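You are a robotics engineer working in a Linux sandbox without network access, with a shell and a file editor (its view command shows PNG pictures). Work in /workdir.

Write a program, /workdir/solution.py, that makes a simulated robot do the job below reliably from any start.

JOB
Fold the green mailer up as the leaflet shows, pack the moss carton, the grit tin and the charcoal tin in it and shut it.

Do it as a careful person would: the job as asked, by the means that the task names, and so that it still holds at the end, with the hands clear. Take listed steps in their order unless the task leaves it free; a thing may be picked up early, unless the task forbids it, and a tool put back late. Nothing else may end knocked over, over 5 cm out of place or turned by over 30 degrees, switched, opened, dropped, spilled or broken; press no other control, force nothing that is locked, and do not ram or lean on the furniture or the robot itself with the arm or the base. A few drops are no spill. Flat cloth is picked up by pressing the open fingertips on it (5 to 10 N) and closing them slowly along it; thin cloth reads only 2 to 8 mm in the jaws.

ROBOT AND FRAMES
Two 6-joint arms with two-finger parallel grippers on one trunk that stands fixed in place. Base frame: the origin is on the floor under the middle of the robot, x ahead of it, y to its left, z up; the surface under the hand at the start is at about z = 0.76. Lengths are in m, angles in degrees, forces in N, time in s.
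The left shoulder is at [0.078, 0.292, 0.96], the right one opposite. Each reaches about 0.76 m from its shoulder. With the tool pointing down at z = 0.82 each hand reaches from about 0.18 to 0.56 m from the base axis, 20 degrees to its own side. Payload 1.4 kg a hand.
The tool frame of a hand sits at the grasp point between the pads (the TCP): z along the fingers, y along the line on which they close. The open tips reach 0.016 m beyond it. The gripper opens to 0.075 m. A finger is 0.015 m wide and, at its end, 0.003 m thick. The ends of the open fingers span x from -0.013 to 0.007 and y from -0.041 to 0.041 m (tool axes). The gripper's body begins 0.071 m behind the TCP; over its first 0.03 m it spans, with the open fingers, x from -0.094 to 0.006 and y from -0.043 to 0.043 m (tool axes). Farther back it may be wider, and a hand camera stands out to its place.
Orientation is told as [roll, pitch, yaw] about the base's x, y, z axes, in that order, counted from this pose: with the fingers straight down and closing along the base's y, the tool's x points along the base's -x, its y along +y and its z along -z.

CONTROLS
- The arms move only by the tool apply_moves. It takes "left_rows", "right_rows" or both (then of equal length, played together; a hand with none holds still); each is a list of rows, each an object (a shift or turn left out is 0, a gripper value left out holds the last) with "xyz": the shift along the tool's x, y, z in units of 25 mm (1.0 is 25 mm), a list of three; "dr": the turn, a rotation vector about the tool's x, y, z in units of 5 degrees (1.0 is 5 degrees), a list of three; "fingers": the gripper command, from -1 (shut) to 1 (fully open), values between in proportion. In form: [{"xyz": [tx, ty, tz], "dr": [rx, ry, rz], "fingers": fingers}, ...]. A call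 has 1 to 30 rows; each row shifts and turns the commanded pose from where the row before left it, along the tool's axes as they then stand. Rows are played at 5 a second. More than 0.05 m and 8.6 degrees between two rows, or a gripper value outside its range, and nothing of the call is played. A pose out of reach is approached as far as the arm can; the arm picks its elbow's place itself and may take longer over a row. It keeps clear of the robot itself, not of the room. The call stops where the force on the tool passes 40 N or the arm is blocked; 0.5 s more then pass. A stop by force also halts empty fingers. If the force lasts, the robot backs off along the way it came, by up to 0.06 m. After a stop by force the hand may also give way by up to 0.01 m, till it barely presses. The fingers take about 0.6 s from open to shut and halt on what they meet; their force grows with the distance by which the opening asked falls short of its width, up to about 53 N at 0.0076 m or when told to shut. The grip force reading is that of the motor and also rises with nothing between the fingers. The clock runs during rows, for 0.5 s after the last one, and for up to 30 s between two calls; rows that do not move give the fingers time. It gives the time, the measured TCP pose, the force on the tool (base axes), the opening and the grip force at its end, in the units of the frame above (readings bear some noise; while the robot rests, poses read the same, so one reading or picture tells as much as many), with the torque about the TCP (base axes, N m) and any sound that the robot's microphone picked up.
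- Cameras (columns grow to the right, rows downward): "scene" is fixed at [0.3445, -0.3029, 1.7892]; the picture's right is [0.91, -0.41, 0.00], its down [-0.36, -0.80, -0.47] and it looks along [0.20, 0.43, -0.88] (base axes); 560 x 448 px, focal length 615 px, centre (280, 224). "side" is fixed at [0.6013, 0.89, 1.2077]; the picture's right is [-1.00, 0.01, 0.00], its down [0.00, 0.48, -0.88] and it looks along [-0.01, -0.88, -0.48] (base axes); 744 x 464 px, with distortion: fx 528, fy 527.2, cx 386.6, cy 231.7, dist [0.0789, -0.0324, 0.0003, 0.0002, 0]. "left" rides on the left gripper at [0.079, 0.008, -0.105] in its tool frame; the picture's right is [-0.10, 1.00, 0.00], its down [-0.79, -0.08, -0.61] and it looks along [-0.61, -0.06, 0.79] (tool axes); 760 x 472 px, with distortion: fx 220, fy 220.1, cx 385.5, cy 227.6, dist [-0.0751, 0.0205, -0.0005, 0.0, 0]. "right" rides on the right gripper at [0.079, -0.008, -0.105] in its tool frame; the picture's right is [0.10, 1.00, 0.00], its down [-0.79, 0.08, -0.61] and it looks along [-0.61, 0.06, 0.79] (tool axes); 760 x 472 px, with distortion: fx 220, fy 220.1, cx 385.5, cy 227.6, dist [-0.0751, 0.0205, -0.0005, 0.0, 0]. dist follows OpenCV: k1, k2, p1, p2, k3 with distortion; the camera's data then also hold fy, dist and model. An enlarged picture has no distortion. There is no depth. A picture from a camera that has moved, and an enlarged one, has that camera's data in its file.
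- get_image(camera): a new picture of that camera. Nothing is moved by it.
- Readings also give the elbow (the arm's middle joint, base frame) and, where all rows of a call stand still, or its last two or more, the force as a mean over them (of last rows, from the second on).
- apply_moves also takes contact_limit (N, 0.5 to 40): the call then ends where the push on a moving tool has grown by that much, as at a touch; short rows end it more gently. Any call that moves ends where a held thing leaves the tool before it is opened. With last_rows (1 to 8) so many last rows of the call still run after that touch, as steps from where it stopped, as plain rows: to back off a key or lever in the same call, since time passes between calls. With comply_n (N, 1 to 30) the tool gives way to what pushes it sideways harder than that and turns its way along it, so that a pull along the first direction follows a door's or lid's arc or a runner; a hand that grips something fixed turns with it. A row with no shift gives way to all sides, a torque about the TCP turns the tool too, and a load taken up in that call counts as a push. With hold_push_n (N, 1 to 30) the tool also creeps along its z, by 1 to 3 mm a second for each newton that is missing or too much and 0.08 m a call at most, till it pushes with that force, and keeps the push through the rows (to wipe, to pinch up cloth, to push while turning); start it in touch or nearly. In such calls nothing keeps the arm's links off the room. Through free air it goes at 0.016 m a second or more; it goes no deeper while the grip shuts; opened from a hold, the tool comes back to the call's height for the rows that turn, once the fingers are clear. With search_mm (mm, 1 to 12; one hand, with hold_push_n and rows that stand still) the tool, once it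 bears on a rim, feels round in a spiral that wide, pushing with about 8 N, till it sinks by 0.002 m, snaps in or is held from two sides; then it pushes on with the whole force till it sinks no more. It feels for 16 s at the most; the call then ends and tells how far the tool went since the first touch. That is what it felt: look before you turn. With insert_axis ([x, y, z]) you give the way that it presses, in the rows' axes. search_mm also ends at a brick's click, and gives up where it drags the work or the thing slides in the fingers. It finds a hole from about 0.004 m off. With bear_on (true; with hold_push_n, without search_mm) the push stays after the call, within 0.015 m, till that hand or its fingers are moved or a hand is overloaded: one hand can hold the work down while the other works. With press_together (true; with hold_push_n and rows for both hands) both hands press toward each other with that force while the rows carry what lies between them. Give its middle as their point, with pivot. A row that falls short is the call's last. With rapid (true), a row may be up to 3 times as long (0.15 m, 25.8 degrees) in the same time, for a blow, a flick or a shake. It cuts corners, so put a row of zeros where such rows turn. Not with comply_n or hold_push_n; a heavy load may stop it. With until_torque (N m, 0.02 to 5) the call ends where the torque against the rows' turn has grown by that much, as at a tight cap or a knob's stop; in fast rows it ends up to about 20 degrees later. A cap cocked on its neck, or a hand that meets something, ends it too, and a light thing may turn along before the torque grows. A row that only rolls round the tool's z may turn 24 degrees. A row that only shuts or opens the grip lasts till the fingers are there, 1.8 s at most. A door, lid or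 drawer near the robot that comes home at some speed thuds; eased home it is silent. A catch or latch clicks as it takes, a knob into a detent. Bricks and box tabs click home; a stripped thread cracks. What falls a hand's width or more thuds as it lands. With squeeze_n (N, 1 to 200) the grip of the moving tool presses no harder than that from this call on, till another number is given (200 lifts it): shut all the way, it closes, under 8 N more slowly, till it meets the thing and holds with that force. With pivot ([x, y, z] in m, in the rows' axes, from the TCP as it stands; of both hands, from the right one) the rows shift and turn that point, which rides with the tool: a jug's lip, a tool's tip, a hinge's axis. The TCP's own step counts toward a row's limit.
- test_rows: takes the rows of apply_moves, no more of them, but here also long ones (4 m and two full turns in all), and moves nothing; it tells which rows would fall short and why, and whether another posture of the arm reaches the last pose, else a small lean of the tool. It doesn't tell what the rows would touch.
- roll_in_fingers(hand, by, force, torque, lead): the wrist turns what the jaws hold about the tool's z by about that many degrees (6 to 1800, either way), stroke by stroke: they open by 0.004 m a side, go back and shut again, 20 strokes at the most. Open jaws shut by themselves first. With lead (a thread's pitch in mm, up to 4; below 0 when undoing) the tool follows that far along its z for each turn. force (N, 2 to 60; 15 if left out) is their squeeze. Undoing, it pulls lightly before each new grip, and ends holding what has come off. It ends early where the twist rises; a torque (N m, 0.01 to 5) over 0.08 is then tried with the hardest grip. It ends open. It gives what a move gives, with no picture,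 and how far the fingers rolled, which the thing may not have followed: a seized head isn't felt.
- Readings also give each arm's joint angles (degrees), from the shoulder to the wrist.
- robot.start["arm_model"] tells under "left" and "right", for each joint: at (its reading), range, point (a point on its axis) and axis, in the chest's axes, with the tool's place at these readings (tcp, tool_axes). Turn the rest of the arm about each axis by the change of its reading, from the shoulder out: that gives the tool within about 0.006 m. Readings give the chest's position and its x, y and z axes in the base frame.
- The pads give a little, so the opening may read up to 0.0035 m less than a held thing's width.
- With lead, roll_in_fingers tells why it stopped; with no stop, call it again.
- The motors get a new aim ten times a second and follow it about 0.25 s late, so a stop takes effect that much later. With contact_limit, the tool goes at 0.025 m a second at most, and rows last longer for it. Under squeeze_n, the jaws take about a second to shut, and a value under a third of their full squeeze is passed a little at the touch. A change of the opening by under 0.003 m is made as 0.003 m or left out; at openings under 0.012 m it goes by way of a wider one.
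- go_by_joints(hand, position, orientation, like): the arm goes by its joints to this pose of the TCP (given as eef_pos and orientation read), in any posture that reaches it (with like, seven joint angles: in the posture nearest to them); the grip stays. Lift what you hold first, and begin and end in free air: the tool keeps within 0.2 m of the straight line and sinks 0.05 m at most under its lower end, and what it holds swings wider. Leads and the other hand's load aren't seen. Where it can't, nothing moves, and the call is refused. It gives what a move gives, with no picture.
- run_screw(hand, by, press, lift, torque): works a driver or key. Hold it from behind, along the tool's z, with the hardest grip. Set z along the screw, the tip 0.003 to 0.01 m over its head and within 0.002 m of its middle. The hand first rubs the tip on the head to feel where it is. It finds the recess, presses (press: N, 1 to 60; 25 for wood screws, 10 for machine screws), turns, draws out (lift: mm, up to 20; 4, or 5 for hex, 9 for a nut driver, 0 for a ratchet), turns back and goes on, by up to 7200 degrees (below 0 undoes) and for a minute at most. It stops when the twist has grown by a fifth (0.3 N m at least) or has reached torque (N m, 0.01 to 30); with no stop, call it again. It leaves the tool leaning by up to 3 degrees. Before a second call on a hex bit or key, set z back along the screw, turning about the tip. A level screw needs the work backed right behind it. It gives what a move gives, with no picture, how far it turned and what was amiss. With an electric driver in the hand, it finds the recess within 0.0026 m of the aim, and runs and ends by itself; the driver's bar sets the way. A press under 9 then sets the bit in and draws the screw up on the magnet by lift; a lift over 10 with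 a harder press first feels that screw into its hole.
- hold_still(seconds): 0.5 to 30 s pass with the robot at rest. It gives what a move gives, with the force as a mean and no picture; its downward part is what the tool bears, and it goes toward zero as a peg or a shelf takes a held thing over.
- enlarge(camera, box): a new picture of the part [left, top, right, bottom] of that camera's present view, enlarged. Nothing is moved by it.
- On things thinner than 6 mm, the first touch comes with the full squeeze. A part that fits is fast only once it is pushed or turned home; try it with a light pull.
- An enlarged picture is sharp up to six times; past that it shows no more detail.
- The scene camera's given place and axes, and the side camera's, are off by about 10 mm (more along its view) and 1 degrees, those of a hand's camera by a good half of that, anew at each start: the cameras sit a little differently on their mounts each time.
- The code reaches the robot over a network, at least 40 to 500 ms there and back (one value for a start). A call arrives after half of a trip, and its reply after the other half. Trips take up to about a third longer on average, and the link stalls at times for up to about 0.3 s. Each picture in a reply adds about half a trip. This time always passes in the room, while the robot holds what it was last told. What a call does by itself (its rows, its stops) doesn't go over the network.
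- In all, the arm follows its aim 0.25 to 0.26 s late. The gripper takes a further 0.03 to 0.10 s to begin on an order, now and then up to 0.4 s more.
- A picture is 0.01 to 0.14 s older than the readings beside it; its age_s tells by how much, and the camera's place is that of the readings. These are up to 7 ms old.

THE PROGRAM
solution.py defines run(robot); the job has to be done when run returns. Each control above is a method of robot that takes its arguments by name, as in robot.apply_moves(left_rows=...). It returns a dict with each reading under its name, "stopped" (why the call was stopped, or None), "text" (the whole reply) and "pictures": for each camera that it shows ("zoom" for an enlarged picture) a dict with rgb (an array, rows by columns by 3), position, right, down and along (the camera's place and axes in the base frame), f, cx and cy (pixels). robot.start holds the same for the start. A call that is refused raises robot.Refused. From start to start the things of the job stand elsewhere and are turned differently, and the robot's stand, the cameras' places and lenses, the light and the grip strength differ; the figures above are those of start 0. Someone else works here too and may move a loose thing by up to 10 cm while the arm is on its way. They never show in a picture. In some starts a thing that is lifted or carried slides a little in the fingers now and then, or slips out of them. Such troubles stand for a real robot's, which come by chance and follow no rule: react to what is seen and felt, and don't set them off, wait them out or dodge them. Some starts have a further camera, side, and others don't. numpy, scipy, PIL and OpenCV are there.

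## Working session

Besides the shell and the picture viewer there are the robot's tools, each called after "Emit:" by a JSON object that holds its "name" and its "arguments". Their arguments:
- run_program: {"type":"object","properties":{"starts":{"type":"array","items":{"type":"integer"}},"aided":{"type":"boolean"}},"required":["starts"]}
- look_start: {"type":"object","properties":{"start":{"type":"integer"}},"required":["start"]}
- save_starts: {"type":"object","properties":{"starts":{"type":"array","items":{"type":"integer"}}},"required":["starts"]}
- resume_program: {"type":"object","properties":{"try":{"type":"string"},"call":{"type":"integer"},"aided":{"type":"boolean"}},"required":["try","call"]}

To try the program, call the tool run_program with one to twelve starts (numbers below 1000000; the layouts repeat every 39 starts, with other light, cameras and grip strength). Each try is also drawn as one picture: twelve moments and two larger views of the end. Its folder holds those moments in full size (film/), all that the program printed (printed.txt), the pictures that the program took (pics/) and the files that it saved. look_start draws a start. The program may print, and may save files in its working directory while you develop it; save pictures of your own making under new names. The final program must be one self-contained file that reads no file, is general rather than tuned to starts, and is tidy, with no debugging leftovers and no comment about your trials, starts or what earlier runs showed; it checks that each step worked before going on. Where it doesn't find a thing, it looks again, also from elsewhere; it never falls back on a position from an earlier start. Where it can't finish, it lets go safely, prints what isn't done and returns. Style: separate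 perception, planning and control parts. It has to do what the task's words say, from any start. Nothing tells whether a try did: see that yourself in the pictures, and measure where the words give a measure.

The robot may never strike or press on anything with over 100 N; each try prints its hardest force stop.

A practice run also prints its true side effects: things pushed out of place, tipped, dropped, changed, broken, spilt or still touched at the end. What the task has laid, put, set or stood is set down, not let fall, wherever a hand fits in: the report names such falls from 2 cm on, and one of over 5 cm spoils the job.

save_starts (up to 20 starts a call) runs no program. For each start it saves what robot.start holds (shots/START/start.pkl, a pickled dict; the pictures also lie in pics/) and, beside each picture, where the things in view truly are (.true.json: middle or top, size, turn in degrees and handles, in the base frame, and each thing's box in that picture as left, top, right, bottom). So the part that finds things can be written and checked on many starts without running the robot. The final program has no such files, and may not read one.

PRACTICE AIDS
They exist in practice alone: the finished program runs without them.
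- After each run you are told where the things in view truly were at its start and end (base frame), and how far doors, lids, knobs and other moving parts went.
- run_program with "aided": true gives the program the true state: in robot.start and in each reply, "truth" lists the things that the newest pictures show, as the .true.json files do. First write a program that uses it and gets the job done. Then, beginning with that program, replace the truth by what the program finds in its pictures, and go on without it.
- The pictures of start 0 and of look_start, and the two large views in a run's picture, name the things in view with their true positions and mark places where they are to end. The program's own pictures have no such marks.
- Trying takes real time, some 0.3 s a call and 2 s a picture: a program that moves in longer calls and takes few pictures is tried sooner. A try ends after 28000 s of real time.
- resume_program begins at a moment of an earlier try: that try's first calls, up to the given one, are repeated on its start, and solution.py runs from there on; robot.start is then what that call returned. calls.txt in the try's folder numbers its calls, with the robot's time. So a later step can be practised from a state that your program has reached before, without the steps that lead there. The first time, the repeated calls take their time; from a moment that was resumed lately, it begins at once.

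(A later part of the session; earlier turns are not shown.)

```bash
cd /workdir && cat src/e_job.py
```

```text
# ======================================================================================
# The job
# ======================================================================================

PARK = {'left': frame(Arm.DOWN, [0.30, 0.37, 1.02]), 'right': frame(Arm.DOWN, [0.30, -0.35, 1.02])}
FAR_AWAY = Mailer(on_table(5, 0, 0))


class Job:
    def __init__(self, robot):
        self.hands = Hands(robot)
        self.arms = self.hands.arms
        start = {name: View(picture) for name, picture in robot.start['pictures'].items()}
        self.seats = {hand: inverse(self.hands.read_pose(hand)) @ start[hand].pose for hand in SIDE}
        self.planner = Planner(self.arms, Room(*find_table(start['scene'])))
        self.mailer = FAR_AWAY
        self.held = None

    def go(self, hand, pose, opening=None, rest=1, load=0.):
        """Take a hand to a pose through free air."""
        opening = self.hands.opening[hand] if opening is None else opening
        start, goal = self.hands.joints(hand), self.arms[hand].joints_at(pose)
        other = self.hands.balls(OTHER[hand])
        for width in (opening, self.hands.opening[hand]):
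            path = self.planner.path(hand, start, goal, width, self.mailer, other, load)
            if path is not None:
                return self.hands.travel(hand, path, width, rest)
        raise Trouble(f'the {hand} hand finds no free way')

    def park(self, hand):
        self.go(hand, PARK[hand])

    def approach(self, stroke):
        self.go(stroke.hand, stroke.poses[0], stroke.ways[0].opening)

    def run_stroke(self, stroke):
        self.approach(stroke)
        self.hands.run(stroke)
        self.mailer = stroke.ways[-1].mailer

    def options(self, hand, variants, choices, other=None):
        strokes = [stroke for rank, ways in enumerate(variants)
                   for stroke in self.planner.strokes(hand, ways, (choices[0], choices[1] + 0.5 * rank), other)]
        if not strokes:
            raise Trouble(f'the {hand} hand cannot get at the mailer')
        return sorted(strokes, key=lambda stroke: -stroke.score)

    def choose(self, hand, variants, choices):
        """The best stroke that is clear of the other arm where it stands."""
        return self.options(hand, variants, choices, self.hands.balls(OTHER[hand]))[0]

    def survey(self):
        """Find the blank, and measure the arms and cameras against it."""
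        for hand in SIDE:
            self.park(hand)
        blank, _ = find_blank([self.hands.view('scene')])
        sightings, mounts = [], {}
        for hand in SIDE:
            views = []
            for pose in self.planner.survey_poses(hand, blank, self.seats[hand], self.hands.balls(OTHER[hand])):
                self.go(hand, pose, WIDE, rest=2)
                views.append(self.hands.view(hand))
                camera, information, fit = camera_from_blank(views[-1], blank, [0.02] * 3 + [3] * 3)
                if fit > 0.5:
                    sightings.append((hand, self.hands.read_pose(hand), camera, information))
            mounts[hand] = mount_from_fingers(views[:3], self.seats[hand])
            self.park(hand)
        self.mailer, self.misfit = calibrate(self.arms, sightings, mounts, self.seats, blank)
        scene = self.hands.view('scene')
        self.hands.cameras['scene'] = camera_from_blank(scene, self.mailer, [0.015] * 3 + [1.5] * 3, (14, 8, 5, 3, 2))[0]

    def lay_out(self):
        """Slide the blank to where a finger gets at its front edge."""
        shift = self.planner.room.prying_place(self.mailer)
        goal = self.mailer.pose[:3, 3] + shift
        for _ in range(4):
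            if norm(shift) < 0.009:
                return
            self.run_stroke(self.choose('left', [drag_ways(self.mailer, shift)], ANY_POSTURE))
            self.look()
            shift = goal - self.mailer.pose[:3, 3]

    def floor_holds(self, hand, later, spots=((20, 20), (20, 45), (-10, 20), (20, 65), (-10, 65), (-25, 65)), force=14):
        return self.options(hand, [press_ways(self.mailer, (u, SIDE[hand] * v), force, later) for u, v in spots], ANY_POSTURE)

    def hold_floor(self, stroke):
        self.approach(stroke)
        self.hands.follow(stroke.part(1, 4))
        self.held, self.hold_way = stroke, stroke.ways[3]

    def let_go(self):
        stroke, self.held = self.held, None
        way = self.hold_way
        loose = Way(way.place, way.mailer, stroke.ways[0].opening, facing=way.facing, swing=way.swing)
        clear = Way(way.place + way.swing @ stroke.ways[0].swing.T @ (stroke.ways[0].place - stroke.ways[1].place), way.mailer, loose.opening, swing=way.swing)
        if self.hands.push[stroke.hand].any():
            self.hands.follow(Stroke(stroke.hand, [loose.but(opening=way.opening, speed=0.05)], stroke.rotation), rest=1)
        if loose.opening != way.opening:
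            self.hands.grip(stroke.hand, loose.opening, 3)
        self.hands.follow(Stroke(stroke.hand, [clear], stroke.rotation), rest=0)

    def edge_options(self, hand, build, pitches, other=None):
        strokes = [stroke for spin, v in itertools.product((-90, 90), SIDE[hand] * np.array([28, 50]))
                   for stroke in self.planner.strokes(hand, build(v, np.sign(spin)), postures(
                       self.mailer.pose, pitches, around(0, 20, 5), either(spin)), other)]
        if not strokes:
            raise Trouble('no finger gets at the front edge')
        return sorted(strokes, key=lambda stroke: -stroke.score)

    def lever(self, hand):
        """Bend the flat front wall up so far that a finger gets under it."""
        stroke = self.edge_options(hand, functools.partial(lever_ways, self.mailer), either(2.5),
                                   self.hands.balls(OTHER[hand]))[0]
        self.approach(stroke)
        self.hands.follow(stroke.part(0, 4))
        self.hands.grip(hand, 0, 6, squeeze_n=12)
        self.hands.follow(stroke.part(4, 9), rest=4)
        self.hands.follow(stroke.part(9), squeeze_n=200)
        self.mailer = stroke.ways[-1].mailer
        self.look()

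    def raise_front(self):
        hand = 'left' if yaw_of(self.mailer.pose) < 25 else 'right'
        overhang = self.mailer.at(-120.7, SIDE[hand] * 40)[0] < self.planner.room.front - 0.018
        for _ in range(3):
            if not overhang and self.mailer.angles['front'] < 6:
                self.lever(hand)
        works = self.edge_options(hand, lambda v, finger: wedge_ways(self.mailer, v, finger, 132, 1), around(22, 3, 3))
        hold, work = self.planner.team(self.floor_holds(
            OTHER[hand], [self.mailer.folded({'front': 135})], [(u, v) for u in (12, 24) for v in (0, 20, 45)], 22), works)
        self.park(hand)
        self.hold_floor(hold)
        self.run_stroke(work)
        self.look()
        self.park(hand)
        self.let_go()

    def carry_to(self, hand, pose):
        """Take the mailer by its front wall and slide it to a pose."""
        start = self.mailer.pose
        moves = [blend(start, pose, share) @ inverse(start) for share in np.linspace(0.25, 1, 4)]
        self.hold_wall(self.wall_grips(hand, moves=moves)[0], len(moves))
        self.look()

    def set_out(self):
        self.park('left')
        self.carry_to('right', self.planner.room.work_place(self.mailer, 12))
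        self.let_go()

    def wall_grips(self, hand, angles=(), moves=(), spots=(30, 55), slant=25):
        side = SIDE[hand]
        variants = []
        for v in spots:
            ways = front_grip_ways(self.mailer, side * v, angles)
            variants.append(ways + [carried(ways[-1], move) for move in moves])
        return self.options(hand, variants, postures(self.mailer.pose, either(0), around(-side * slant, 30, 5), either(-90, 90)))

    def hold_wall(self, stroke, turns=0):
        self.approach(stroke)
        self.hands.follow(stroke.part(0, 2))
        self.hands.grip(stroke.hand, 0)
        self.hands.follow(stroke.part(2, 3 + turns))
        self.held, self.hold_way = stroke, stroke.ways[2 + turns]
        self.mailer = self.hold_way.mailer

    def rolled(self, side, angle, pivot):
        """The motion that raises one side of the mailer."""
        return hinge(self.mailer.at(0, -side * pivot), self.mailer.along(X), side * angle)

    def tilt(self, move):
        self.hands.follow(Stroke(self.held.hand, [carried(self.hold_way, move).but(speed=0.04)], self.held.rotation))

    def bear_down(self, force=12):
        self.hands.follow(Stroke(self.held.hand, [self.hold_way.but(push=-force * Z, speed=0.04)], self.held.rotation))

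    def side_holds(self, hand, later=()):
        side = SIDE[hand]
        return self.options(hand, [press_ways(self.mailer, (u, side * v), 16, later) for u in (-15, 5) for v in (150, 180)],
                            postures(self.mailer.pose, around(10, 30, 15), around(-side * 30, 20), around(0, 90, 30)))

    def raise_back(self):
        flat, roll = self.mailer, self.rolled(1, 11, 130)
        lifted = flat.moved(roll @ flat.pose)

        def lift(mailer):
            return [lid_way(mailer, angle, out=-4) for angle in (10, 24, 38, 52, 66, 82)] + [lid_way(mailer, 28, 28, -4)]

        def swing(mailer):
            return ([lid_way(mailer, angle, 30) for angle in (30, 48, 66, 82, 100, 118)] + [lid_way(mailer, 134, 30).but(dwell=8)]
                    + [lid_way(mailer, angle, 68) for angle in (110, 88)] + [lid_way(mailer, 68, 68, out) for out in (0, 50)])

        slip = [lid_way(flat, 0, out=out).but(mailer=lifted) for out in (42, -4)]
        works = self.options('left', [slip + lift(flat) + swing(flat)], postures(flat.pose, around(15, 30), around(-54, 12, 4), around(0, 30)))
        hold, work = self.planner.team(self.floor_holds('right', [flat.folded({'back': 84})], force=15), [work.part(0, 9) for work in works])
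        grip = self.planner.team(self.wall_grips('right', moves=[roll]), [work.part(0, 2)])[0]
        self.hold_wall(grip)
        self.approach(work)
        self.tilt(roll)
        self.hands.follow(work.part(0, 2))
        self.tilt(np.eye(4))
        self.let_go()
        self.mailer = flat
        self.hold_floor(hold)
        self.look()
        flat = flat.moved(self.mailer.pose)
        self.hands.run(Stroke('left', lift(flat), work.rotation))
        peek(self, 'down', 'left')
        self.mailer = flat.folded({'back': 30})
        self.let_go()
        self.look()
        later = [flat.folded({'back': a}) for a in (100, 135)] + [flat.folded({'front': a}) for a in (110, 140, 165)]
        self.hold_floor(self.side_holds('right', later)[0])
        self.hands.run(Stroke('left', swing(flat.moved(self.mailer.pose)), work.rotation))
        self.mailer = self.mailer.folded({'back': 74})
        self.look()

    def overbend(self):
        work = self.choose('left', [fold_ways(self.mailer, 'front', (-110, v), 162, sag=0.012, dwell=12) for v in (25, -25)], ANY_POSTURE)
        self.approach(work)
        self.hands.run(work)
        self.mailer = work.ways[-1].mailer
        self.look()
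        self.park('left')
        self.let_go()

    def turn_ears(self, hand):
        side = SIDE[hand]
        for name, u in ((f'{hand} front ear', -82), (f'{hand} back ear', 80)):
            ways = fold_ways(self.mailer, name, (u, side * 128), 142)
            if u > 0:
                ways[2:-3] = [way.but(mailer=way.mailer.folded({'back': 92}), touch=[name]) for way in ways[2:-3]]
            self.run_stroke(self.choose(hand, [ways], postures(self.mailer.pose, around(15, 18, 6), around(-side * 32, 18, 6), around(side * 65, 48, 12))))
            self.look()
        self.park(hand)

    def left_ears(self):
        self.look()
        self.hold_wall(self.wall_grips('right', (90,), [], (45, 30), 32)[0], 1)
        self.bear_down()
        self.look()
        self.turn_ears('left')
        self.let_go()
        peek(self, 'loose', 'right')
        self.park('right')

    def right_ears(self):
        self.look()
        self.hold_wall(self.wall_grips('left', (90,), [self.rolled(-1, 13, 110)], (45, 30), 32)[0], 1)
        self.bear_down()
        self.look()
        self.turn_ears('right')

    def turn_wall(self, angle):
        """Turn the front wall in the hand that grips it."""
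        way = self.hold_way
        move = hinge(way.mailer.at(-56.5, 0, 1.5), way.mailer.along(Y), angle - way.mailer.angles['front'])
        self.hold_way = carried(way, move).but(mailer=way.mailer.folded({'front': angle}))
        self.mailer = self.mailer.folded({'front': angle})
        self.tilt(np.eye(4))

    def raise_side(self, hand):
        side = SIDE[hand]
        roll = self.rolled(side, 13, 110 if hand == 'right' else 95)
        lifted = self.mailer.moved(roll @ self.mailer.pose)
        work = self.choose(hand, [heave_ways(self.mailer, lifted, hand, u) for u in (0, -10, 10)],
                           postures(self.mailer.pose, around(10, 30), around(-side * 50, 10, 5), around(0, 30, 15)))
        self.approach(work)
        self.tilt(roll)
        self.hands.follow(work.part(0, 2))
        self.tilt(np.eye(4))
        self.bear_down()
        self.hands.follow(work.part(2))
        self.mailer = work.ways[-1].mailer

    def ear_hold(self, hand):
        return self.options(hand, [ear_grip_ways(self.mailer, hand)], postures(self.mailer.pose, around(40, 15, 5), either(0), either(0)))

    def roll_over(self, hand):
        ears = {f'{hand} {part} ear': 90 for part in ('front', 'back')}
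        work = self.options(hand, [roll_over_ways(self.mailer.folded(ears), hand)], postures(self.mailer.pose, either(44), either(0), either(0)))[0]
        self.approach(work)
        self.hands.follow(work.part(0, 8))
        if hand == 'right':
            self.let_go()
            self.look()
            self.hold_wall(self.choose('left', [ear_grip_ways(self.mailer, 'left')], postures(self.mailer.pose, around(40, 15, 5), either(0), either(0))), 2)
            self.bear_down(8)
        self.look()
        work = Stroke(hand, roll_over_ways(self.mailer, hand), work.rotation)
        self.hands.follow(work.part(8, -1))
        peek(self, 'over', hand, work.ways[-2].point)
        way = work.ways[-1]
        clicks = self.hands.clicks
        self.hands.follow(Stroke(hand, [way], work.rotation), rest=4)
        peek(self, 'pinch', hand)
        if self.hands.width(hand) > 0.0115:
            deep = way.but(place=way.place - 0.007 * Z, swing=turn(self.mailer.along(Y), 14))
            self.hands.follow(Stroke(hand, [way.but(opening=0.04), deep.but(opening=0.04), deep], work.rotation), rest=4)
            peek(self, 'deep', hand)
        low = way.but(place=carry(work.poses[-1], PALM) + 0.001 * Z, point=PALM, opening=0.0125, speed=GENTLE)
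        self.hands.grip(hand, low.opening, 2)
        self.hands.follow(Stroke(hand, [low], work.rotation), rest=0)
        for force in (18, 23, 12, 20):
            self.hands.follow(Stroke(hand, [low.but(push=-force * Z, speed=0.06)], work.rotation))
            peek(self, 'load', hand)
            if self.hands.clicks < clicks + 2:
                self.hands.grip(hand, 0.006, 4)
                peek(self, 'shut', hand)
                self.hands.grip(hand, low.opening, 2)
            self.hands.follow(Stroke(hand, [low.but(push=-25 * Z, speed=0.06)], work.rotation))
            peek(self, 'press', hand)
            if self.hands.clicks >= clicks + 2:
                break
            self.hands.follow(Stroke(hand, [low.but(speed=0.08)], work.rotation))
        self.hands.follow(Stroke(hand, [low.but(speed=0.12, opening=0.016, push=0 * Z), way.but(opening=0.03)], work.rotation))
        if self.hands.clicks == clicks:
            raise Trouble('no click')
        self.mailer = self.mailer.folded({f'{hand} {part}': 90 for part in ('outer', 'top', 'inner', 'front ear', 'back ear')})
        self.hands.follow(Stroke(hand, [way.but(place=way.place + 0.07 * Z, opening=0.03, speed=0.08)], work.rotation))

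    def right_side(self):
        self.turn_wall(87)
        self.raise_side('right')
        self.turn_wall(90)
        self.bear_down()
        self.look()

    def right_over(self):
        self.roll_over('right')
        self.let_go()
        self.park('left')

    def left_side(self):
        self.look()
        start, goal = self.mailer.pose, self.planner.room.work_place(self.mailer, 0)
        moves = [blend(start, goal, share) @ inverse(start) for share in np.linspace(0.25, 1, 4)]
        moves.append(moves[-1] @ self.rolled(1, 13, 95))
        variants = [ways + [carried(ways[-1], move) for move in moves] for ways in (side_grip_ways(self.mailer, 'right', u) for u in (0, -10, 10, 20))]
        grips = self.options('right', variants, postures(self.mailer.pose, around(45, 15, 5), either(0), either(0)))
        self.hold_wall(grips[0], 4)
        self.look()
        self.raise_side('left')
        self.look()

    def left_over(self):
        self.roll_over('left')
        self.let_go()
        self.park('left')
        self.look()

    def pack_good(self, name, lowered, final):
        room, rounded = self.planner.room, GOODS[name][0] == GOODS[name][1]
        headings = np.arange(25, 56, 5) if rounded else [0]
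        choices = np.array([(heading, tilt) for heading in headings for tilt in range(15, 50, 5)], float)
        rotations = self.mailer.pose[:3, :3] @ turn(Z, choices[:, 0]) @ lean(choices[:, 1], 0, 0)
        strokes = []
        for spin in range(0, 360, 20 if rounded else 180):
            ways = pack_ways(self.mailer, name, room.goods[name] @ frame(turn(Z, spin)), lowered, final)
            wide = [way.but(opening=way.opening or GOODS[name][1]) for way in ways]
            strokes += [Stroke('right', ways, s.rotation, s.margin, s.cost) for s in self.planner.strokes(
                'right', wide, (rotations, ((choices[:, 1] - 30) / 30) ** 2), self.hands.balls('left'))]
        if not strokes:
            raise Trouble(f'the {name} is out of reach')
        work = max(strokes, key=lambda stroke: stroke.score)
        self.approach(work)
        self.hands.follow(work.part(0, 2))
        self.hands.grip('right', 0, 7, squeeze_n=20)
        del room.goods[name]
        self.hands.follow(work.part(3, 4))
        self.go('right', work.poses[4], load=0.03)
        self.look()
        self.hands.follow(work.part(4, 7))
        self.hands.follow(work.part(7, 9))
        self.hands.grip('right', work.ways[9].opening, 3, squeeze_n=200)
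        self.hands.follow(work.part(10))
        room.goods[name] = self.mailer.pose @ frame(place=mm(*final, 3))
        self.look()

    def pack(self):
        self.find_goods()
        self.pack_good('moss carton', (4, -34), (4, -34))
        self.pack_good('grit tin', (4, 27), (4, 2))
        self.pack_good('charcoal tin', (10, 53), (10, 44))

    def sideways(self, hand, spins=(-90, 90)):
        return postures(self.mailer.pose, around(0, 10), around(-SIDE[hand] * 68, 16, 4), either(*spins))

    def curl(self, hand, peak=164):
        other = self.hands.balls(OTHER[hand])
        strokes = [stroke for spin in (-90, 90) for stroke in self.planner.strokes(
            hand, curl_ways(self.mailer, hand, np.sign(spin), peak), self.sideways(hand, [spin]), other)]
        if not strokes:
            raise Trouble('no finger gets at a wing')
        work = max(strokes, key=lambda stroke: stroke.score)
        self.approach(work)
        self.hands.follow(work.part(0, 6))
        peek(self, 'half', hand, work.ways[5].point)
        self.hands.follow(work.part(6, 10), rest=8)
        peek(self, 'peak', hand, work.ways[9].point)
        self.hands.follow(work.part(10))
        self.mailer = work.ways[-1].mailer
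        self.look()

    def hold_front(self, hand):
        self.hold_wall(self.wall_grips(hand, (), [], (20, 10, 30), 35)[0])
        self.bear_down()

    def left_wing(self):
        self.look()
        self.hold_front('right')
        self.curl('left')
        self.let_go()
        self.park('right')

    def tuck(self):
        self.hold_front('left')
        self.look()
        work = self.choose('right', [twist_ways(self.mailer, 'right', reach) for reach in (32, 38)],
                           postures(self.mailer.pose, either(0), around(70, 20, 5), either(-90, 90)))
        self.approach(work)
        self.hands.follow(work.part(0, 2))
        self.hands.grip('right', 0)
        self.hands.follow(work.part(2, 9), rest=4)
        peek(self, 'twist', 'right')
        self.hands.follow(work.part(9, 11))
        self.hands.grip('right', work.ways[-1].opening, 3)
        self.hands.follow(work.part(12))
        self.mailer = work.ways[-1].mailer
        self.look()

    def right_wing(self):
        self.curl('right')
        self.let_go()
        self.park('left')

    def shut(self):
        self.look()
        strokes = [stroke for spin, v in itertools.product((-90, 90), (-10, -35)) for stroke in self.planner.strokes(
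            'right', shut_ways(self.mailer, np.sign(spin), v), postures(self.mailer.pose, either(0), around(20, 20, 5), either(spin)), self.hands.balls('left'))]
        if not strokes:
            raise Trouble('no hand gets at the lid')
        work = max(strokes, key=lambda stroke: stroke.score)
        self.approach(work)
        for a, b in ((0, 3), (3, 4), (4, 6), (6, 7), (7, 8), (8, 11)):
            self.hands.follow(work.part(a, b))
            peek(self, 'shut', 'right', work.ways[b - 1].point)
        self.hands.follow(work.part(11))
        self.mailer = work.ways[-1].mailer
        self.park('right')
        self.look()

    STEPS = ['survey', 'lay_out', 'raise_front', 'set_out', 'raise_back', 'overbend', 'left_ears', 'right_ears', 'right_side', 'right_over', 'left_side', 'left_over', 'pack', 'left_wing', 'tuck', 'right_wing', 'shut']
```

```bash
cd /workdir && cat src/b_per.py; sed -n 292,303p src/c_plan.py
```

```text
# ======================================================================================
# Perception
# ======================================================================================

def sample(image, pixels):
    """Bilinear samples at a two-dimensional array of pixels."""
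    pixels = pixels.astype(np.float32)
    return cv2.remap(image, pixels[..., 0], pixels[..., 1], cv2.INTER_LINEAR,
                     borderMode=cv2.BORDER_REPLICATE)


class View:
    """A picture with its camera's pose, and the spheres of the arms that may hide things in it."""

    def __init__(self, picture):
        self.rgb = cv2.GaussianBlur(picture['rgb'].astype(np.float32), (0, 0), 0.7)
        self.focal = np.array([picture['f'], picture.get('fy', picture['f'])])
        self.centre = np.array([picture['cx'], picture['cy']]) - 0.5
        self.lens = np.asarray(picture.get('dist', np.zeros(5)), float)
        left, _, right = np.linalg.svd(np.stack([picture[k] for k in ('right', 'down', 'along')], 1))
        self.pose = frame(left @ right, picture['position'])
        self.blockers = np.zeros((0, 3)), np.zeros(0)
        red, green, blue = np.moveaxis(self.rgb, 2, 0)
        self.excess = green - red
        self.greenness = np.log((green + 8) / (red + 8))
        self.light = np.log(self.rgb.max(2) + 60)

    def pixels(self, points, pose=None):
        pose = self.pose if pose is None else pose
        local = (points - pose[:3, 3]) @ pose[:3, :3]
        ray = np.clip(local[..., :2] / np.maximum(local[..., 2:], 1e-3), -4, 4)
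        x, y, square = ray[..., :1], ray[..., 1:], (ray ** 2).sum(-1, keepdims=True)
        k1, k2, p1, p2, k3 = self.lens
        skew = np.concatenate([2 * p1 * x * y + p2 * (square + 2 * x * x),
                               2 * p2 * x * y + p1 * (square + 2 * y * y)], -1)
        bent = ray * (1 + square * (k1 + square * (k2 + square * k3))) + skew
        return bent * self.focal + self.centre

    def framed(self, pixels, border=4):
        size = np.array(self.rgb.shape[1::-1])
        return ((pixels > border) & (pixels < size - 1 - border)).all(-1)

    def sees(self, points, pose=None):
        """Which points lie in the picture with no arm in front of them."""
        pose = self.pose if pose is None else pose
        rays = points - pose[:3, 3]
        centres, radii = self.blockers[0] - pose[:3, 3], self.blockers[1]
        along = unit(rays) @ centres.T
        beside = np.sqrt(np.maximum((centres ** 2).sum(1) - along ** 2, 0))
        hidden = (beside < radii + 0.004) & (along > 0.045) & (along < norm(rays)[..., None])
        return self.framed(self.pixels(points, pose)) & ~hidden.any(-1)

    def from_above(self, xs, ys, height=TABLE):
        """The picture laid on a level plane (rows along x), and where that is in the picture."""
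        grid = np.stack([*np.meshgrid(xs, ys, indexing='ij'), np.full((len(xs), len(ys)), height)], -1)
        pixels = self.pixels(grid)
        return sample(self.rgb, pixels), self.framed(pixels, 1)


def seek_steps(strength, offsets, radius):
    """The offset and strength of the likeliest step on each of several profiles."""
    peaks = (strength >= np.roll(strength, 1, 1)) & (strength >= np.roll(strength, -1, 1))
    peaks[:, [0, -1]] = False
    score = peaks * strength * np.exp(-(offsets / radius) ** 2)
    rows, best = np.arange(len(score)), np.clip(score.argmax(1), 1, len(offsets) - 2)
    before, at, after = (strength[rows, best + k] for k in (-1, 0, 1))
    fine = np.clip((before - after) / (2 * (before - 2 * at + after) - 1e-9), -1, 1)
    return offsets[best] + fine * (offsets[1] - offsets[0]), np.where(score.max(1) > 0, at, 0)


class Profiles:
    """Lines across edges in a picture, running from the inside out."""

    def __init__(self, view, pose, points, tangents, outward, radius):
        self.middle = view.pixels(points, pose)
        along = unit(view.pixels(points + 1e-3 * tangents, pose) - self.middle)
        out = view.pixels(points + 1e-3 * outward, pose) - self.middle
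        normal = along[:, ::-1] * [-1, 1]
        self.normal = normal * np.where((normal * out).sum(1) < 0, -1, 1)[:, None]
        self.offsets = np.arange(-radius - 1, radius + 1.1, 0.5)
        self.radius = radius

    def read(self, image, shift):
        steps = (self.offsets + shift)[None, :, None]
        return sample(image, self.middle[:, None] + self.normal[:, None] * steps)

    def fall(self, image):
        return self.read(image, -1) - self.read(image, 1)

    def best(self, strength):
        """Pixels of the likeliest steps, and their strength."""
        offset, height = seek_steps(strength, self.offsets, self.radius)
        return self.middle + self.normal * offset[:, None], height


def align(match, spread, radii, start=None):
    """Fit parameters with Gaussian priors to edges that are sought ever closer to the model.

    match(x, radius) finds the edges and returns a function that gives the model's distances
    from them in pixels. Returns the parameters, their information matrix and the distances.
    """
    spread = np.asarray(spread, float)
    x = np.zeros(len(spread)) if start is None else start
    for radius in radii:
        distances = match(x, radius)
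        misses = distances(x)
        slopes = np.stack([distances(x + step) - misses for step in np.diag(spread * 1e-3)], 1) * 1e3
        scale, change = max(0.8, radius / 5), np.zeros(len(x))
        for _ in range(8):
            weights = 1 / (1 + ((misses + slopes @ change) / scale) ** 2) / (2 * scale) ** 2
            information = slopes.T @ (slopes * weights[:, None]) + np.eye(len(x))
            change = -np.linalg.solve(information, slopes.T @ (weights * misses) + x / spread)
        x = x + change * spread
    return x, information / np.outer(spread, spread), distances(x)


class Edges:
    """Points along the outlines of the mailer's panels, as they lie in the blank."""

    def __init__(self, spacing=0.006):
        rows = []
        for index, (name, panel) in enumerate(PANELS.items()):
            for start, end, normal in zip(panel.outline, np.roll(panel.outline, -1, 0), panel.normals):
                count = max(1, round(norm(end - start) / spacing))
                for share in (np.arange(count) + 0.5) / count:
                    point = start + (end - start) * share
                    notch = name == 'front' and abs(point[1]) < 0.014 and point[0] < -0.1
                    tab = abs(point[1]) > 0.225 and 0.015 < abs(point[0]) < 0.044
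                    joined = any(other.outside(point + 0.0006 * normal) < 0 for other in PANELS.values())
                    if not (notch or tab):
                        rows.append((index, joined, *point, *normal))
        for u, side, (v, way) in itertools.product((-36, -29.5, -23, 23, 29.5, 36), (1, -1),
                                                   ((84.3, 1), (88.9, -1))):
            rows.append((0, False, *mm(u, side * v, 0), 0, side * way, 0))
        rows = np.array(rows, float)
        self.panel, self.cut = rows[:, 0].astype(int), rows[:, 1] == 0
        self.points, self.normals = rows[:, 2:5], rows[:, 5:]

    def placed(self, mailer, eye):
        """Places, tangents and outward normals on the faces that are turned to the eye."""
        frames = np.array(list(mailer.frames.values()))[self.panel]
        points, faces = carry(frames, self.points), frames[:, :3, 2]
        normals = rotate(frames, self.normals)
        lift = np.sign(((eye - points) * faces).sum(1))[:, None] * faces * CARD / 2
        return points + lift, np.cross(faces, normals), normals


EDGES = Edges()


def card_border(view, profiles):
    """Where green card gives way to something else."""
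    inside, beyond = profiles.read(view.greenness, -2.5), profiles.read(view.greenness, 1)
    fits = (inside > 0.2) & (beyond < 0.25)
    if profiles.radius > 6:
        fits &= profiles.read(view.greenness, 5) < 0.15
    pixels, strength = profiles.best(profiles.fall(view.excess) * fits)
    return pixels, (strength > 8) & view.framed(pixels)


def camera_from_blank(view, blank, spread, radii=(36, 24, 14, 8, 5, 3, 3)):
    """The camera's pose that a picture of the flat blank gives, its information and the fit."""
    points, tangents, normals = (a[EDGES.cut] for a in EDGES.placed(blank, view.pose[:3, 3]))

    def match(x, radius):
        pose = view.pose @ motion(x)
        profiles = Profiles(view, pose, points, tangents, normals, radius)
        pixels, found = card_border(view, profiles)
        found &= view.sees(points, pose)
        return lambda y: ((view.pixels(points[found], view.pose @ motion(y)) - pixels[found])
                          * profiles.normal[found]).sum(1)

    x, information, misses = align(match, spread, radii)
    pose = view.pose @ motion(x)
    return pose, information, (abs(misses) < 1.2).sum() / max(60, view.sees(points, pose).sum())


def green_from_above(view, xs, ys):
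    """A map of the table: 1 where it is green, -1 where it is wood, 0 where that is not seen."""
    rgb, framed = view.from_above(xs, ys)
    greenness = np.log((rgb[..., 1] + 8) / (rgb[..., 0] + 8))
    green = (greenness > 0.22) & (rgb[..., 1] > rgb[..., 2])
    return (framed * (1.0 * green - (greenness < -0.15))).astype(np.float32)


def find_blank(views):
    """The flat blank's rough pose by its outline, and the share of it that is seen as green."""
    cell, half = 0.005, 62
    xs, ys = np.arange(-0.15, 1.0, cell), np.arange(-0.55, 0.8, cell)
    table = np.clip(sum(green_from_above(view, xs, ys) for view in views), -1, 1)
    best = (-np.inf, None)
    for yaw in range(-180, 180, 3):
        shape = np.zeros((2 * half + 1,) * 2, np.uint8)
        for panel in PANELS.values():
            corners = rotate(turn(Z, yaw), panel.outline)[:, 1::-1] / cell + half
            cv2.fillConvexPoly(shape, np.round(corners * 16).astype(np.int32), 1, shift=4)
        template = 2.0 * shape - cv2.dilate(shape, np.ones((7, 7), np.uint8))
        scores = cv2.matchTemplate(table, template.astype(np.float32), cv2.TM_CCORR)
        i, j = np.unravel_index(scores.argmax(), scores.shape)
        best = max(best, (scores[i, j] / shape.sum(), (xs[i + half], ys[j + half], yaw)))
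    return Mailer(on_table(*best[1])), best[0]


def finger_edges(opening):
    """Points, tangents and outward normals along the fingers' outline as the hand camera sees it."""
    corners = mm([8.8, 18.45, -45], [8.3, 6.4, -15.5], [7.8, 1.8, 12.1], [5.7, 0, 14.4],
                 [-6, 0, 14.4], [-29.2, 0, -17])
    rows = []
    for side in (1, -1):
        line = (corners + [0, opening / 2, 0]) * [1, side, 1]
        for i, (count, out) in enumerate(((12, side * Y), (10, side * Y), (2, Z + X), (4, -side * Y),
                                          (8, -side * Y))):
            rows += [(*(line[i] + (line[i + 1] - line[i]) * k / (count + 1)),
                      *unit(line[i + 1] - line[i]), *out) for k in range(1, count + 1)]
    return np.split(np.array(rows), 3, 1)


MOUNT_SPREAD = np.r_[[0.006] * 3, [0.7] * 3]


def mount_from_fingers(views, seat):
    """The hand camera's shift from its nominal seat, by the open fingers in its pictures."""
    points, tangents, normals = finger_edges(WIDE)

    def match(x, radius):
        found = []
        for view in views:
            profiles = Profiles(view, seat @ motion(x), points, tangents, normals, radius)
            dark = profiles.read(view.light, -2) < np.log(60 + 85)
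            pixels, strength = profiles.best(-profiles.fall(view.light) * dark)
            found.append((pixels, profiles.normal * (strength > 0.1)[:, None]))
        return lambda y: np.concatenate([
            ((views[0].pixels(points, seat @ motion(y)) - pixels) * normal).sum(1)
            for pixels, normal in found])

    x, information, _ = align(match, MOUNT_SPREAD, (20, 14, 9, 6, 4, 3, 2))
    return x, information / len(views)


def whitener(information, repeatability):
    return np.linalg.cholesky(np.linalg.inv(np.linalg.inv(information) + np.diag(repeatability) ** 2)).T


def calibrate(arms, sightings, mounts, seats, blank):
    """Set the arms' joint offsets, base and camera mount, and return the blank's pose.

    A sighting is (hand, tool pose as read, camera pose as seen against the blank, information).
    """
    spread = np.r_[[2.5] * 6, [0.007] * 3, [0.4] * 3, MOUNT_SPREAD]
    spread = np.r_[spread, spread, 0.05, 0.05, 10]
    weights = [whitener(s[3], [0.0007] * 3 + [0.15] * 3) for s in sightings]
    mount_weights = {h: whitener(m[1], [0.0005] * 3 + [0.1] * 3) for h, m in mounts.items()}

    def adopt(x):
        for hand, part in zip(arms, x[:36].reshape(2, 18)):
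            foot = frame(place=arms[hand].pivots[0])
            arms[hand].offsets = part[:6]
            arms[hand].base = foot @ motion(part[6:12]) @ inverse(foot)
            arms[hand].mount = seats[hand] @ motion(part[12:])
        return blank.pose @ frame(turn(Z, x[38]), [x[36], x[37], 0])

    def misses(scaled):
        x = scaled * spread
        shift = adopt(x) @ inverse(blank.pose)
        rows = [scaled]
        for hand, part in zip(arms, x[:36].reshape(2, 18)):
            rows.append(mount_weights[hand] @ (part[12:] - mounts[hand][0]))
            mine = [i for i, sighting in enumerate(sightings) if sighting[0] == hand]
            cameras = arms[hand].true_pose(np.array([sightings[i][1] for i in mine])) @ arms[hand].mount
            rows += [weights[i] @ difference(shift @ sightings[i][2], camera)
                     for i, camera in zip(mine, cameras)]
        return np.concatenate(rows)

    fit = least_squares(misses, np.zeros(len(spread)), loss='soft_l1', f_scale=2, max_nfev=25)
    return Mailer(adopt(fit.x * spread)), np.sqrt(np.mean(fit.fun ** 2))


def chroma(rgb):
    logs = np.log(rgb + 8)
    return np.stack([logs[..., 1] - logs[..., 0], logs[..., 2] - logs[..., 1]], -1)


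def find_table(view):
    """The x of the table's front edge and the y of its left edge."""
    cell = 0.004
    xs, ys = np.arange(0.08, 0.75, cell), np.arange(-0.65, 0.85, cell)
    rgb, framed = view.from_above(xs, ys)
    colour, light = chroma(rgb), np.log(rgb[..., 0] + 8)
    warm = framed & (colour[..., 0] < -0.15) & (xs[:, None] > 0.4) & (abs(ys - 0.1) < 0.35)
    wood = (norm(colour - np.median(colour[warm], 0)) < 0.12) & (light > np.median(light[warm]) - 0.9)

    def border(axis, way):
        """Where wood ends in a marked step, going one way along an axis."""
        inner, outer = (np.roll(light, k * way, axis) for k in (2, -2))
        ends = ~np.roll(wood, -2 * way, axis) | (abs(inner - outer) > 0.25)
        return np.roll(wood, 2 * way, axis) & np.roll(framed, -3 * way, axis) & ends

    def middle_of_peak(scores, places, low, high):
        scores = np.convolve(scores, np.ones(4), 'same')
        return places[np.argmax(scores * (places > low) * (places < high))]

    front = middle_of_peak(border(0, -1)[:, abs(ys - 0.1) < 0.45].sum(1), xs, 0.1, 0.45)
    rows = xs > front + 0.02
    sides = border(1, 1)[rows].sum(0) + np.roll(border(1, -1)[rows].sum(0), round(TABLE_WIDTH / cell))
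    return front, middle_of_peak(sides, ys, 0.35, 0.75)
    def stopovers(self, arm, ends, poses, count, scatter):
        """Postures to pass through: drawn back from either end, or raised between them."""
        drawn = [frame(place=distance * way) @ pose for pose in poses
                 for way in (Z, -pose[:3, 2], unit(Z - pose[:3, 2]), unit(Z - X), unit(Z + arm.side * Y))
                 for distance in (0.03, 0.06, 0.1, 0.16, 0.22)]
        shares = np.clip(self.random.uniform(-0.3, 1.3, (count, 1)), 0, 1)
        joints = ends[0] + shares * (ends[1] - ends[0])
        joints[:, 3:] += self.random.normal(0, 10 * scatter, (count, 3))
        shifts = self.random.normal([-0.02, 0.03 * arm.side, 0.08], 0.04 * scatter, (count, 3))
        nodes = arm.joints_at(np.vstack([drawn, frame(place=shifts) @ arm.base @ arm.forward(joints)]))
        return nodes[arm.leeway(nodes) > 3]
```

```bash
cd /workdir && ls runs | tail -5; ls runs/055*; ls runs/055*/pics | tail -30; cat runs/055*/log.txt | grep -v "TXT\|KEY" | tail -80
```

```text
051_start22
052_start22
053_start22
054_start22
055_start22
calls.txt
ck_left_wing_428.pkl
ck_right_wing_375.pkl
ck_shut_459.pkl
ck_tuck_393.pkl
film
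film.png
log.txt
looks.pkl
pics
printed.txt
solution.py
491_zoom.json
491_zoom.png
493_zoom.json
493_zoom.png
495_zoom.json
495_zoom.png
497_zoom.json
497_zoom.png
499_zoom.json
499_zoom.png
501_zoom.json
501_zoom.png
505_zoom.json
505_zoom.png
506_left.json
506_left.png
507_right.json
507_right.png
508_zoom.json
508_zoom.png
509_zoom.json
509_zoom.png
510_zoom.json
510_zoom.png
511_zoom.json
511_zoom.png
512_zoom.json
512_zoom.png
513_zoom.json
513_zoom.png
== right_wing 342 595s
351 599s LOOK [414. -56.] -2 tilt 0 FR=89 BA=88 LI=-2 lfe=90 lbe=90 lo=90 lt=90 li=89 rfe=90 rbe=90 ro=90 rt=88 ri=91 ?lfe,lbe,lo,lt,li
    goods ('moss', array([  5.8, -50.8,  13. ]), 6, 0) ('grit', array([ 2.1, -1.9, 12. ]), -3, 0) ('char', array([13. , 56.5, 13. ]), -17, 0)
   353 l [ 63.  68. 141.] err [ 1.5 -0.6  5.9] P [ 0.3 -0.3  0.2] op 40.5
   355 l [ 63.  68. 141.] err [-1.5 -0.6  4.3] P [ 0.8 -0.6  0.3] op 2.2
   356 l [ 63.  68. 141.] err [ 0.2 -0.1  5. ] P [ 0.1 -0.2 -7.8] op 2.2
364 614s LOOK [432. -56.] -2 tilt 0 FR=89 BA=90 LI=9 lfe=90 lbe=90 lo=90 lt=90 li=89 rfe=90 rbe=90 ro=90 rt=88 ri=91 ?rfe,rbe,ro,rt,ri
    goods ('moss', array([  3.8, -50.9,  13. ]), 5, 0) ('grit', array([-3. , -1.1, 13. ]), -3, 0) ('char', array([ 8. , 56.3, 13. ]), -15, 0)
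   366 r [  6. -92. 122.] err [-0.2 -0.8 -3.4] P [-1.4  1.4  0.7] op 50.5
367 half tip [  5.9 -92.5 118.3] P [-1.4  1.4  0.7] op 50.5 g 0.2 box [-1. -0.] -1 FR=90 BA=91 LI=8 rfe=90 rbe=90 ro=90 rt=88 ri=91 rw=81 tab 85.7
   368 r [ 31. -44. 126.] err [ 1.7 -4.8 -3.7] P [-1.3  1.8  0.4] op 17.3
369 peak tip [ 32.3 -48.9 121.9] P [-1.3  1.8  0.4] op 17.3 g 0.9 box [-0.  1.] -1 BA=91 LI=8 rbe=90 ro=90 rt=88 ri=91 rw=161 tab 85.7
   370 r [ -18. -114.  118.] err [-1.8  1.9  1.1] P [-1.3 -2.1  1.1] op 71.5
375 629s LOOK [432. -55.] -2 tilt 0 FR=88 BA=91 LI=8 lfe=90 lbe=90 lo=90 lt=90 li=89 rfe=90 rbe=90 ro=90 rt=88 ri=91 rw=87 ?lfe,li
    goods ('moss', array([  4.8, -50.9,  13. ]), 4, 0) ('grit', array([-2.9, -2.1, 12. ]), -4, 0) ('char', array([ 8. , 56.3, 13. ]), -15, 0)
== tuck 375 629s
   377 r [ -0. -20. 153.] err [40.   4.5 23.3] P [-2.7  1.1 -6.2] op 0.0
   378 r [ -0. -20. 153.] err [49.9  6.2 26.5] P [-3.2  1.5 -8.1] op 0.0
   379 r [ -0. -20. 153.] err [60.   7.3 31.3] P [-4.   1.7 -8.7] op 0.0
   381 r [  2. -20. 204.] err [17.3  0.3 -0.3] P [-2.8  0.   2.2] op 0.0
389 646s LOOK [419. -60.] -6 tilt 0 FR=89 BA=91 LI=9 TU=5 lfe=90 lbe=90 lo=90 lt=90 li=90 lw=2 rfe=90 rbe=90 ro=90 rt=88 ri=91 rw=87 ?rfe,rbe,ro,rt,ri
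    goods ('moss', array([  4.3, -50.8,  14. ]), 5, 0) ('grit', array([-2.8, -2.3, 13. ]), -3, 0) ('char', array([ 7.2, 56.1, 14. ]), -15, 0)
   391 l [ 63.  68. 141.] err [-7.7 -4.4  4.5] P [ 1.1  0.7 -0.4] op 2.2
   393 l [ 65. 150. 167.] err [-1.  -1.4 -2.3] P [-0.7  1.4  1.1] op 40.3
== left_wing 393 656s
401 656s LOOK [422. -61.] -3 tilt 0 FR=90 BA=91 lfe=90 lbe=90 lo=90 lt=90 li=90 lw=2 rfe=90 rbe=90 ro=90 rt=88 ri=91 rw=87 ?rfe,rbe,ro,rt,ri
    goods ('moss', array([  4.7, -50.8,  13. ]), 4, 0) ('grit', array([-2.9, -2.2, 12. ]), -4, 0) ('char', array([ 8.1, 55.5, 13. ]), -16, 0)
   403 r [-57. -30.  37.] err [1.1 1.2 1.4] P [-0.1 -0.4  0.2] op 32.0
   405 r [-57. -30.  37.] err [0.6 0.6 0.8] P [-0.3 -0.3 -0. ] op 2.2
   406 r [-57. -30.  37.] err [1.8 0.6 2. ] P [ -0.6  -0.3 -12. ] op 2.2
413 669s LOOK [422. -61.] -4 tilt 0 FR=90 BA=91 lfe=90 lbe=90 lo=90 lt=90 li=90 lw=2 rfe=90 rbe=90 ro=90 rt=88 ri=91 rw=87 ?TU,lbe,lo,lt,li
    goods ('moss', array([  4.6, -50.8,  13. ]), 5, 0) ('grit', array([-3.9, -2.3, 12. ]), -3, 0) ('char', array([ 6.1, 55.6, 14. ]), -15, 0)
   415 l [ 13.  91. 128.] err [ 3.8  2.1 -1.2] P [-1.7 -1.8 -0.8] op 50.0
416 half tip [ 16.6  93.3 126.5] P [-1.7 -1.8 -0.8] op 50.0 g 0.0 box [0. 0.] -0 FR=91 BA=92 lbe=90 lo=90 lt=90 li=90 lw=73 tab 85.7
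   417 l [ 38.  44. 128.] err [4.9 6.  1. ] P [-0.1 -2.9  0.4] op 17.7
418 peak tip [ 42.7  50.1 129.5] P [-0.1 -2.9  0.4] op 17.7 g 0.8 box [ 0.1 -1. ] -0 FR=89 BA=90 lbe=90 lo=90 lt=90 lw=158 tab 85.5
   419 l [-11. 114. 127.] err [-1.3 -1.4 -2.4] P [0.3 0.8 0.7] op 71.7
424 682s LOOK [422. -62.] -4 tilt 0 FR=90 BA=88 lfe=90 lbe=90 lo=90 lt=90 li=90 lw=87 rfe=90 rbe=90 ro=90 rt=88 ri=91 rw=87 ?LI,TU,lfe,rw
    goods ('moss', array([  4.6, -50.8,  13. ]), 5, 0) ('grit', array([-2.9, -1.2, 12. ]), -3, 0) ('char', array([ 7.1, 55.6, 14. ]), -16, 0)
   425 r [-57. -30.  37.] err [0.7 1.  1.2] P [-0.2 -0.5  0.3] op 2.2
   427 r [-57. -30.  87.] err [-1.6  1.1 -2.7] P [-0.4 -1.8  1.9] op 32.3
== shut 428 692s
434 692s LOOK [422. -62.] -4 tilt 0 FR=90 BA=90 lfe=90 lbe=90 lo=90 lt=90 li=90 lw=87 rfe=90 rbe=90 ro=90 rt=88 ri=91 rw=87 ?TU,lbe,li,lw
    goods ('moss', array([  4.5, -49.8,  13. ]), 5, 0) ('grit', array([-2.9, -1.2, 12. ]), -3, 0) ('char', array([ 7.1, 56.6, 13. ]), -15, 0)
   437 r [  1. -35. 160.] err [-0.2 -1.4 -5. ] P [-1.2 -0.5  0.3] op 47.5
438 shut tip [  0.8 -36.4 154.8] P [-1.2 -0.5  0.3] op 47.5 g 0.0 box [-2.1  0.9] -1 FR=90 BA=91 LI=5 rfe=90 rbe=90 ro=90 rt=88 ri=91 rw=87 tab 85.6
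   439 r [-19. -35. 137.] err [ 2.1 -1.2  1. ] P [-1.8  0.7 -2.7] op 47.5
440 shut tip [-16.7 -36.2 137.6] P [-1.8  0.7 -2.7] op 47.5 g 1.0 box [-9.3  3.4] -4 FR=90 BA=91 LI=12 rfe=90 rbe=90 ro=90 rt=88 ri=91 rw=87 tab 85.6
   441 r [-42. -35.  90.] err [4.  5.8 9.3] P [-0.9 -0.2 -4.9] op 47.8
442 shut tip [-38.1 -29.2  99.5] P [-0.9 -0.2 -4.9] op 47.8 g 2.7 box [-6.4  5.6] -0 FR=90 BA=91 LI=42 rfe=90 rbe=90 ro=90 rt=88 ri=91 rw=94 tab 85.6
   443 r [-46. -35.  71.] err [ 3.5  5.9 10.3] P [-0.4 -0.2 -4.9] op 51.0
444 shut tip [-42.1 -29.1  81.6] P [-0.4 -0.2 -4.9] op 51.0 g 1.2 box [-6.4  5.6] -0 FR=90 BA=91 LI=52 rfe=90 rbe=90 ro=90 rt=88 ri=91 rw=90 tab 85.6
   445 r [  2. -35.  89.] err [ 7.1  5.8 10.6] P [-2.9 -2.6 -1.8] op 75.0
446 shut tip [  9.1 -29.2  99.1] P [-2.9 -2.6 -1.8] op 75.0 g 0.5 box [-7.5  6.5] -0 FR=90 BA=91 LI=53 rfe=90 rbe=90 ro=90 rt=88 ri=91 rw=88 tab 85.6
   447 r [ -2. -35.  68.] err [ 8.7  7.1 18.5] P [ -0.4   0.3 -15.6] op 75.0 ['DRIFT', 'right', array([-8.2, -3.6,  0.2])]
448 shut tip [  6.3 -27.9  86.2] P [ -0.4   0.3 -15.6] op 75.0 g 0.2 box [-6.5  6.6] -0 FR=90 BA=90 LI=71 TU=-14 rfe=90 rbe=90 ro=90 rt=88 ri=91 rw=89 tab 85.6
   449 r [ -2. -35. 108.] err [0.8 1.7 0. ] P [-1.  -1.3  0.5] op 75.0
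459 726s LOOK [407. -58.] -8 tilt 0 FR=90 BA=91 LI=40 lfe=90 lbe=90 lo=90 lt=90 li=90 lw=87 rfe=90 rbe=90 ro=90 rt=88 ri=91 rw=88 ?lfe,lbe,lo,lt,li,lw
    goods ('moss', array([  5.4, -52.8,  13. ]), 5, 0) ('grit', array([-1.8, -1.3, 12. ]), -3, 0) ('char', array([ 7.9, 58.7, 13. ]), -16, 0)
```

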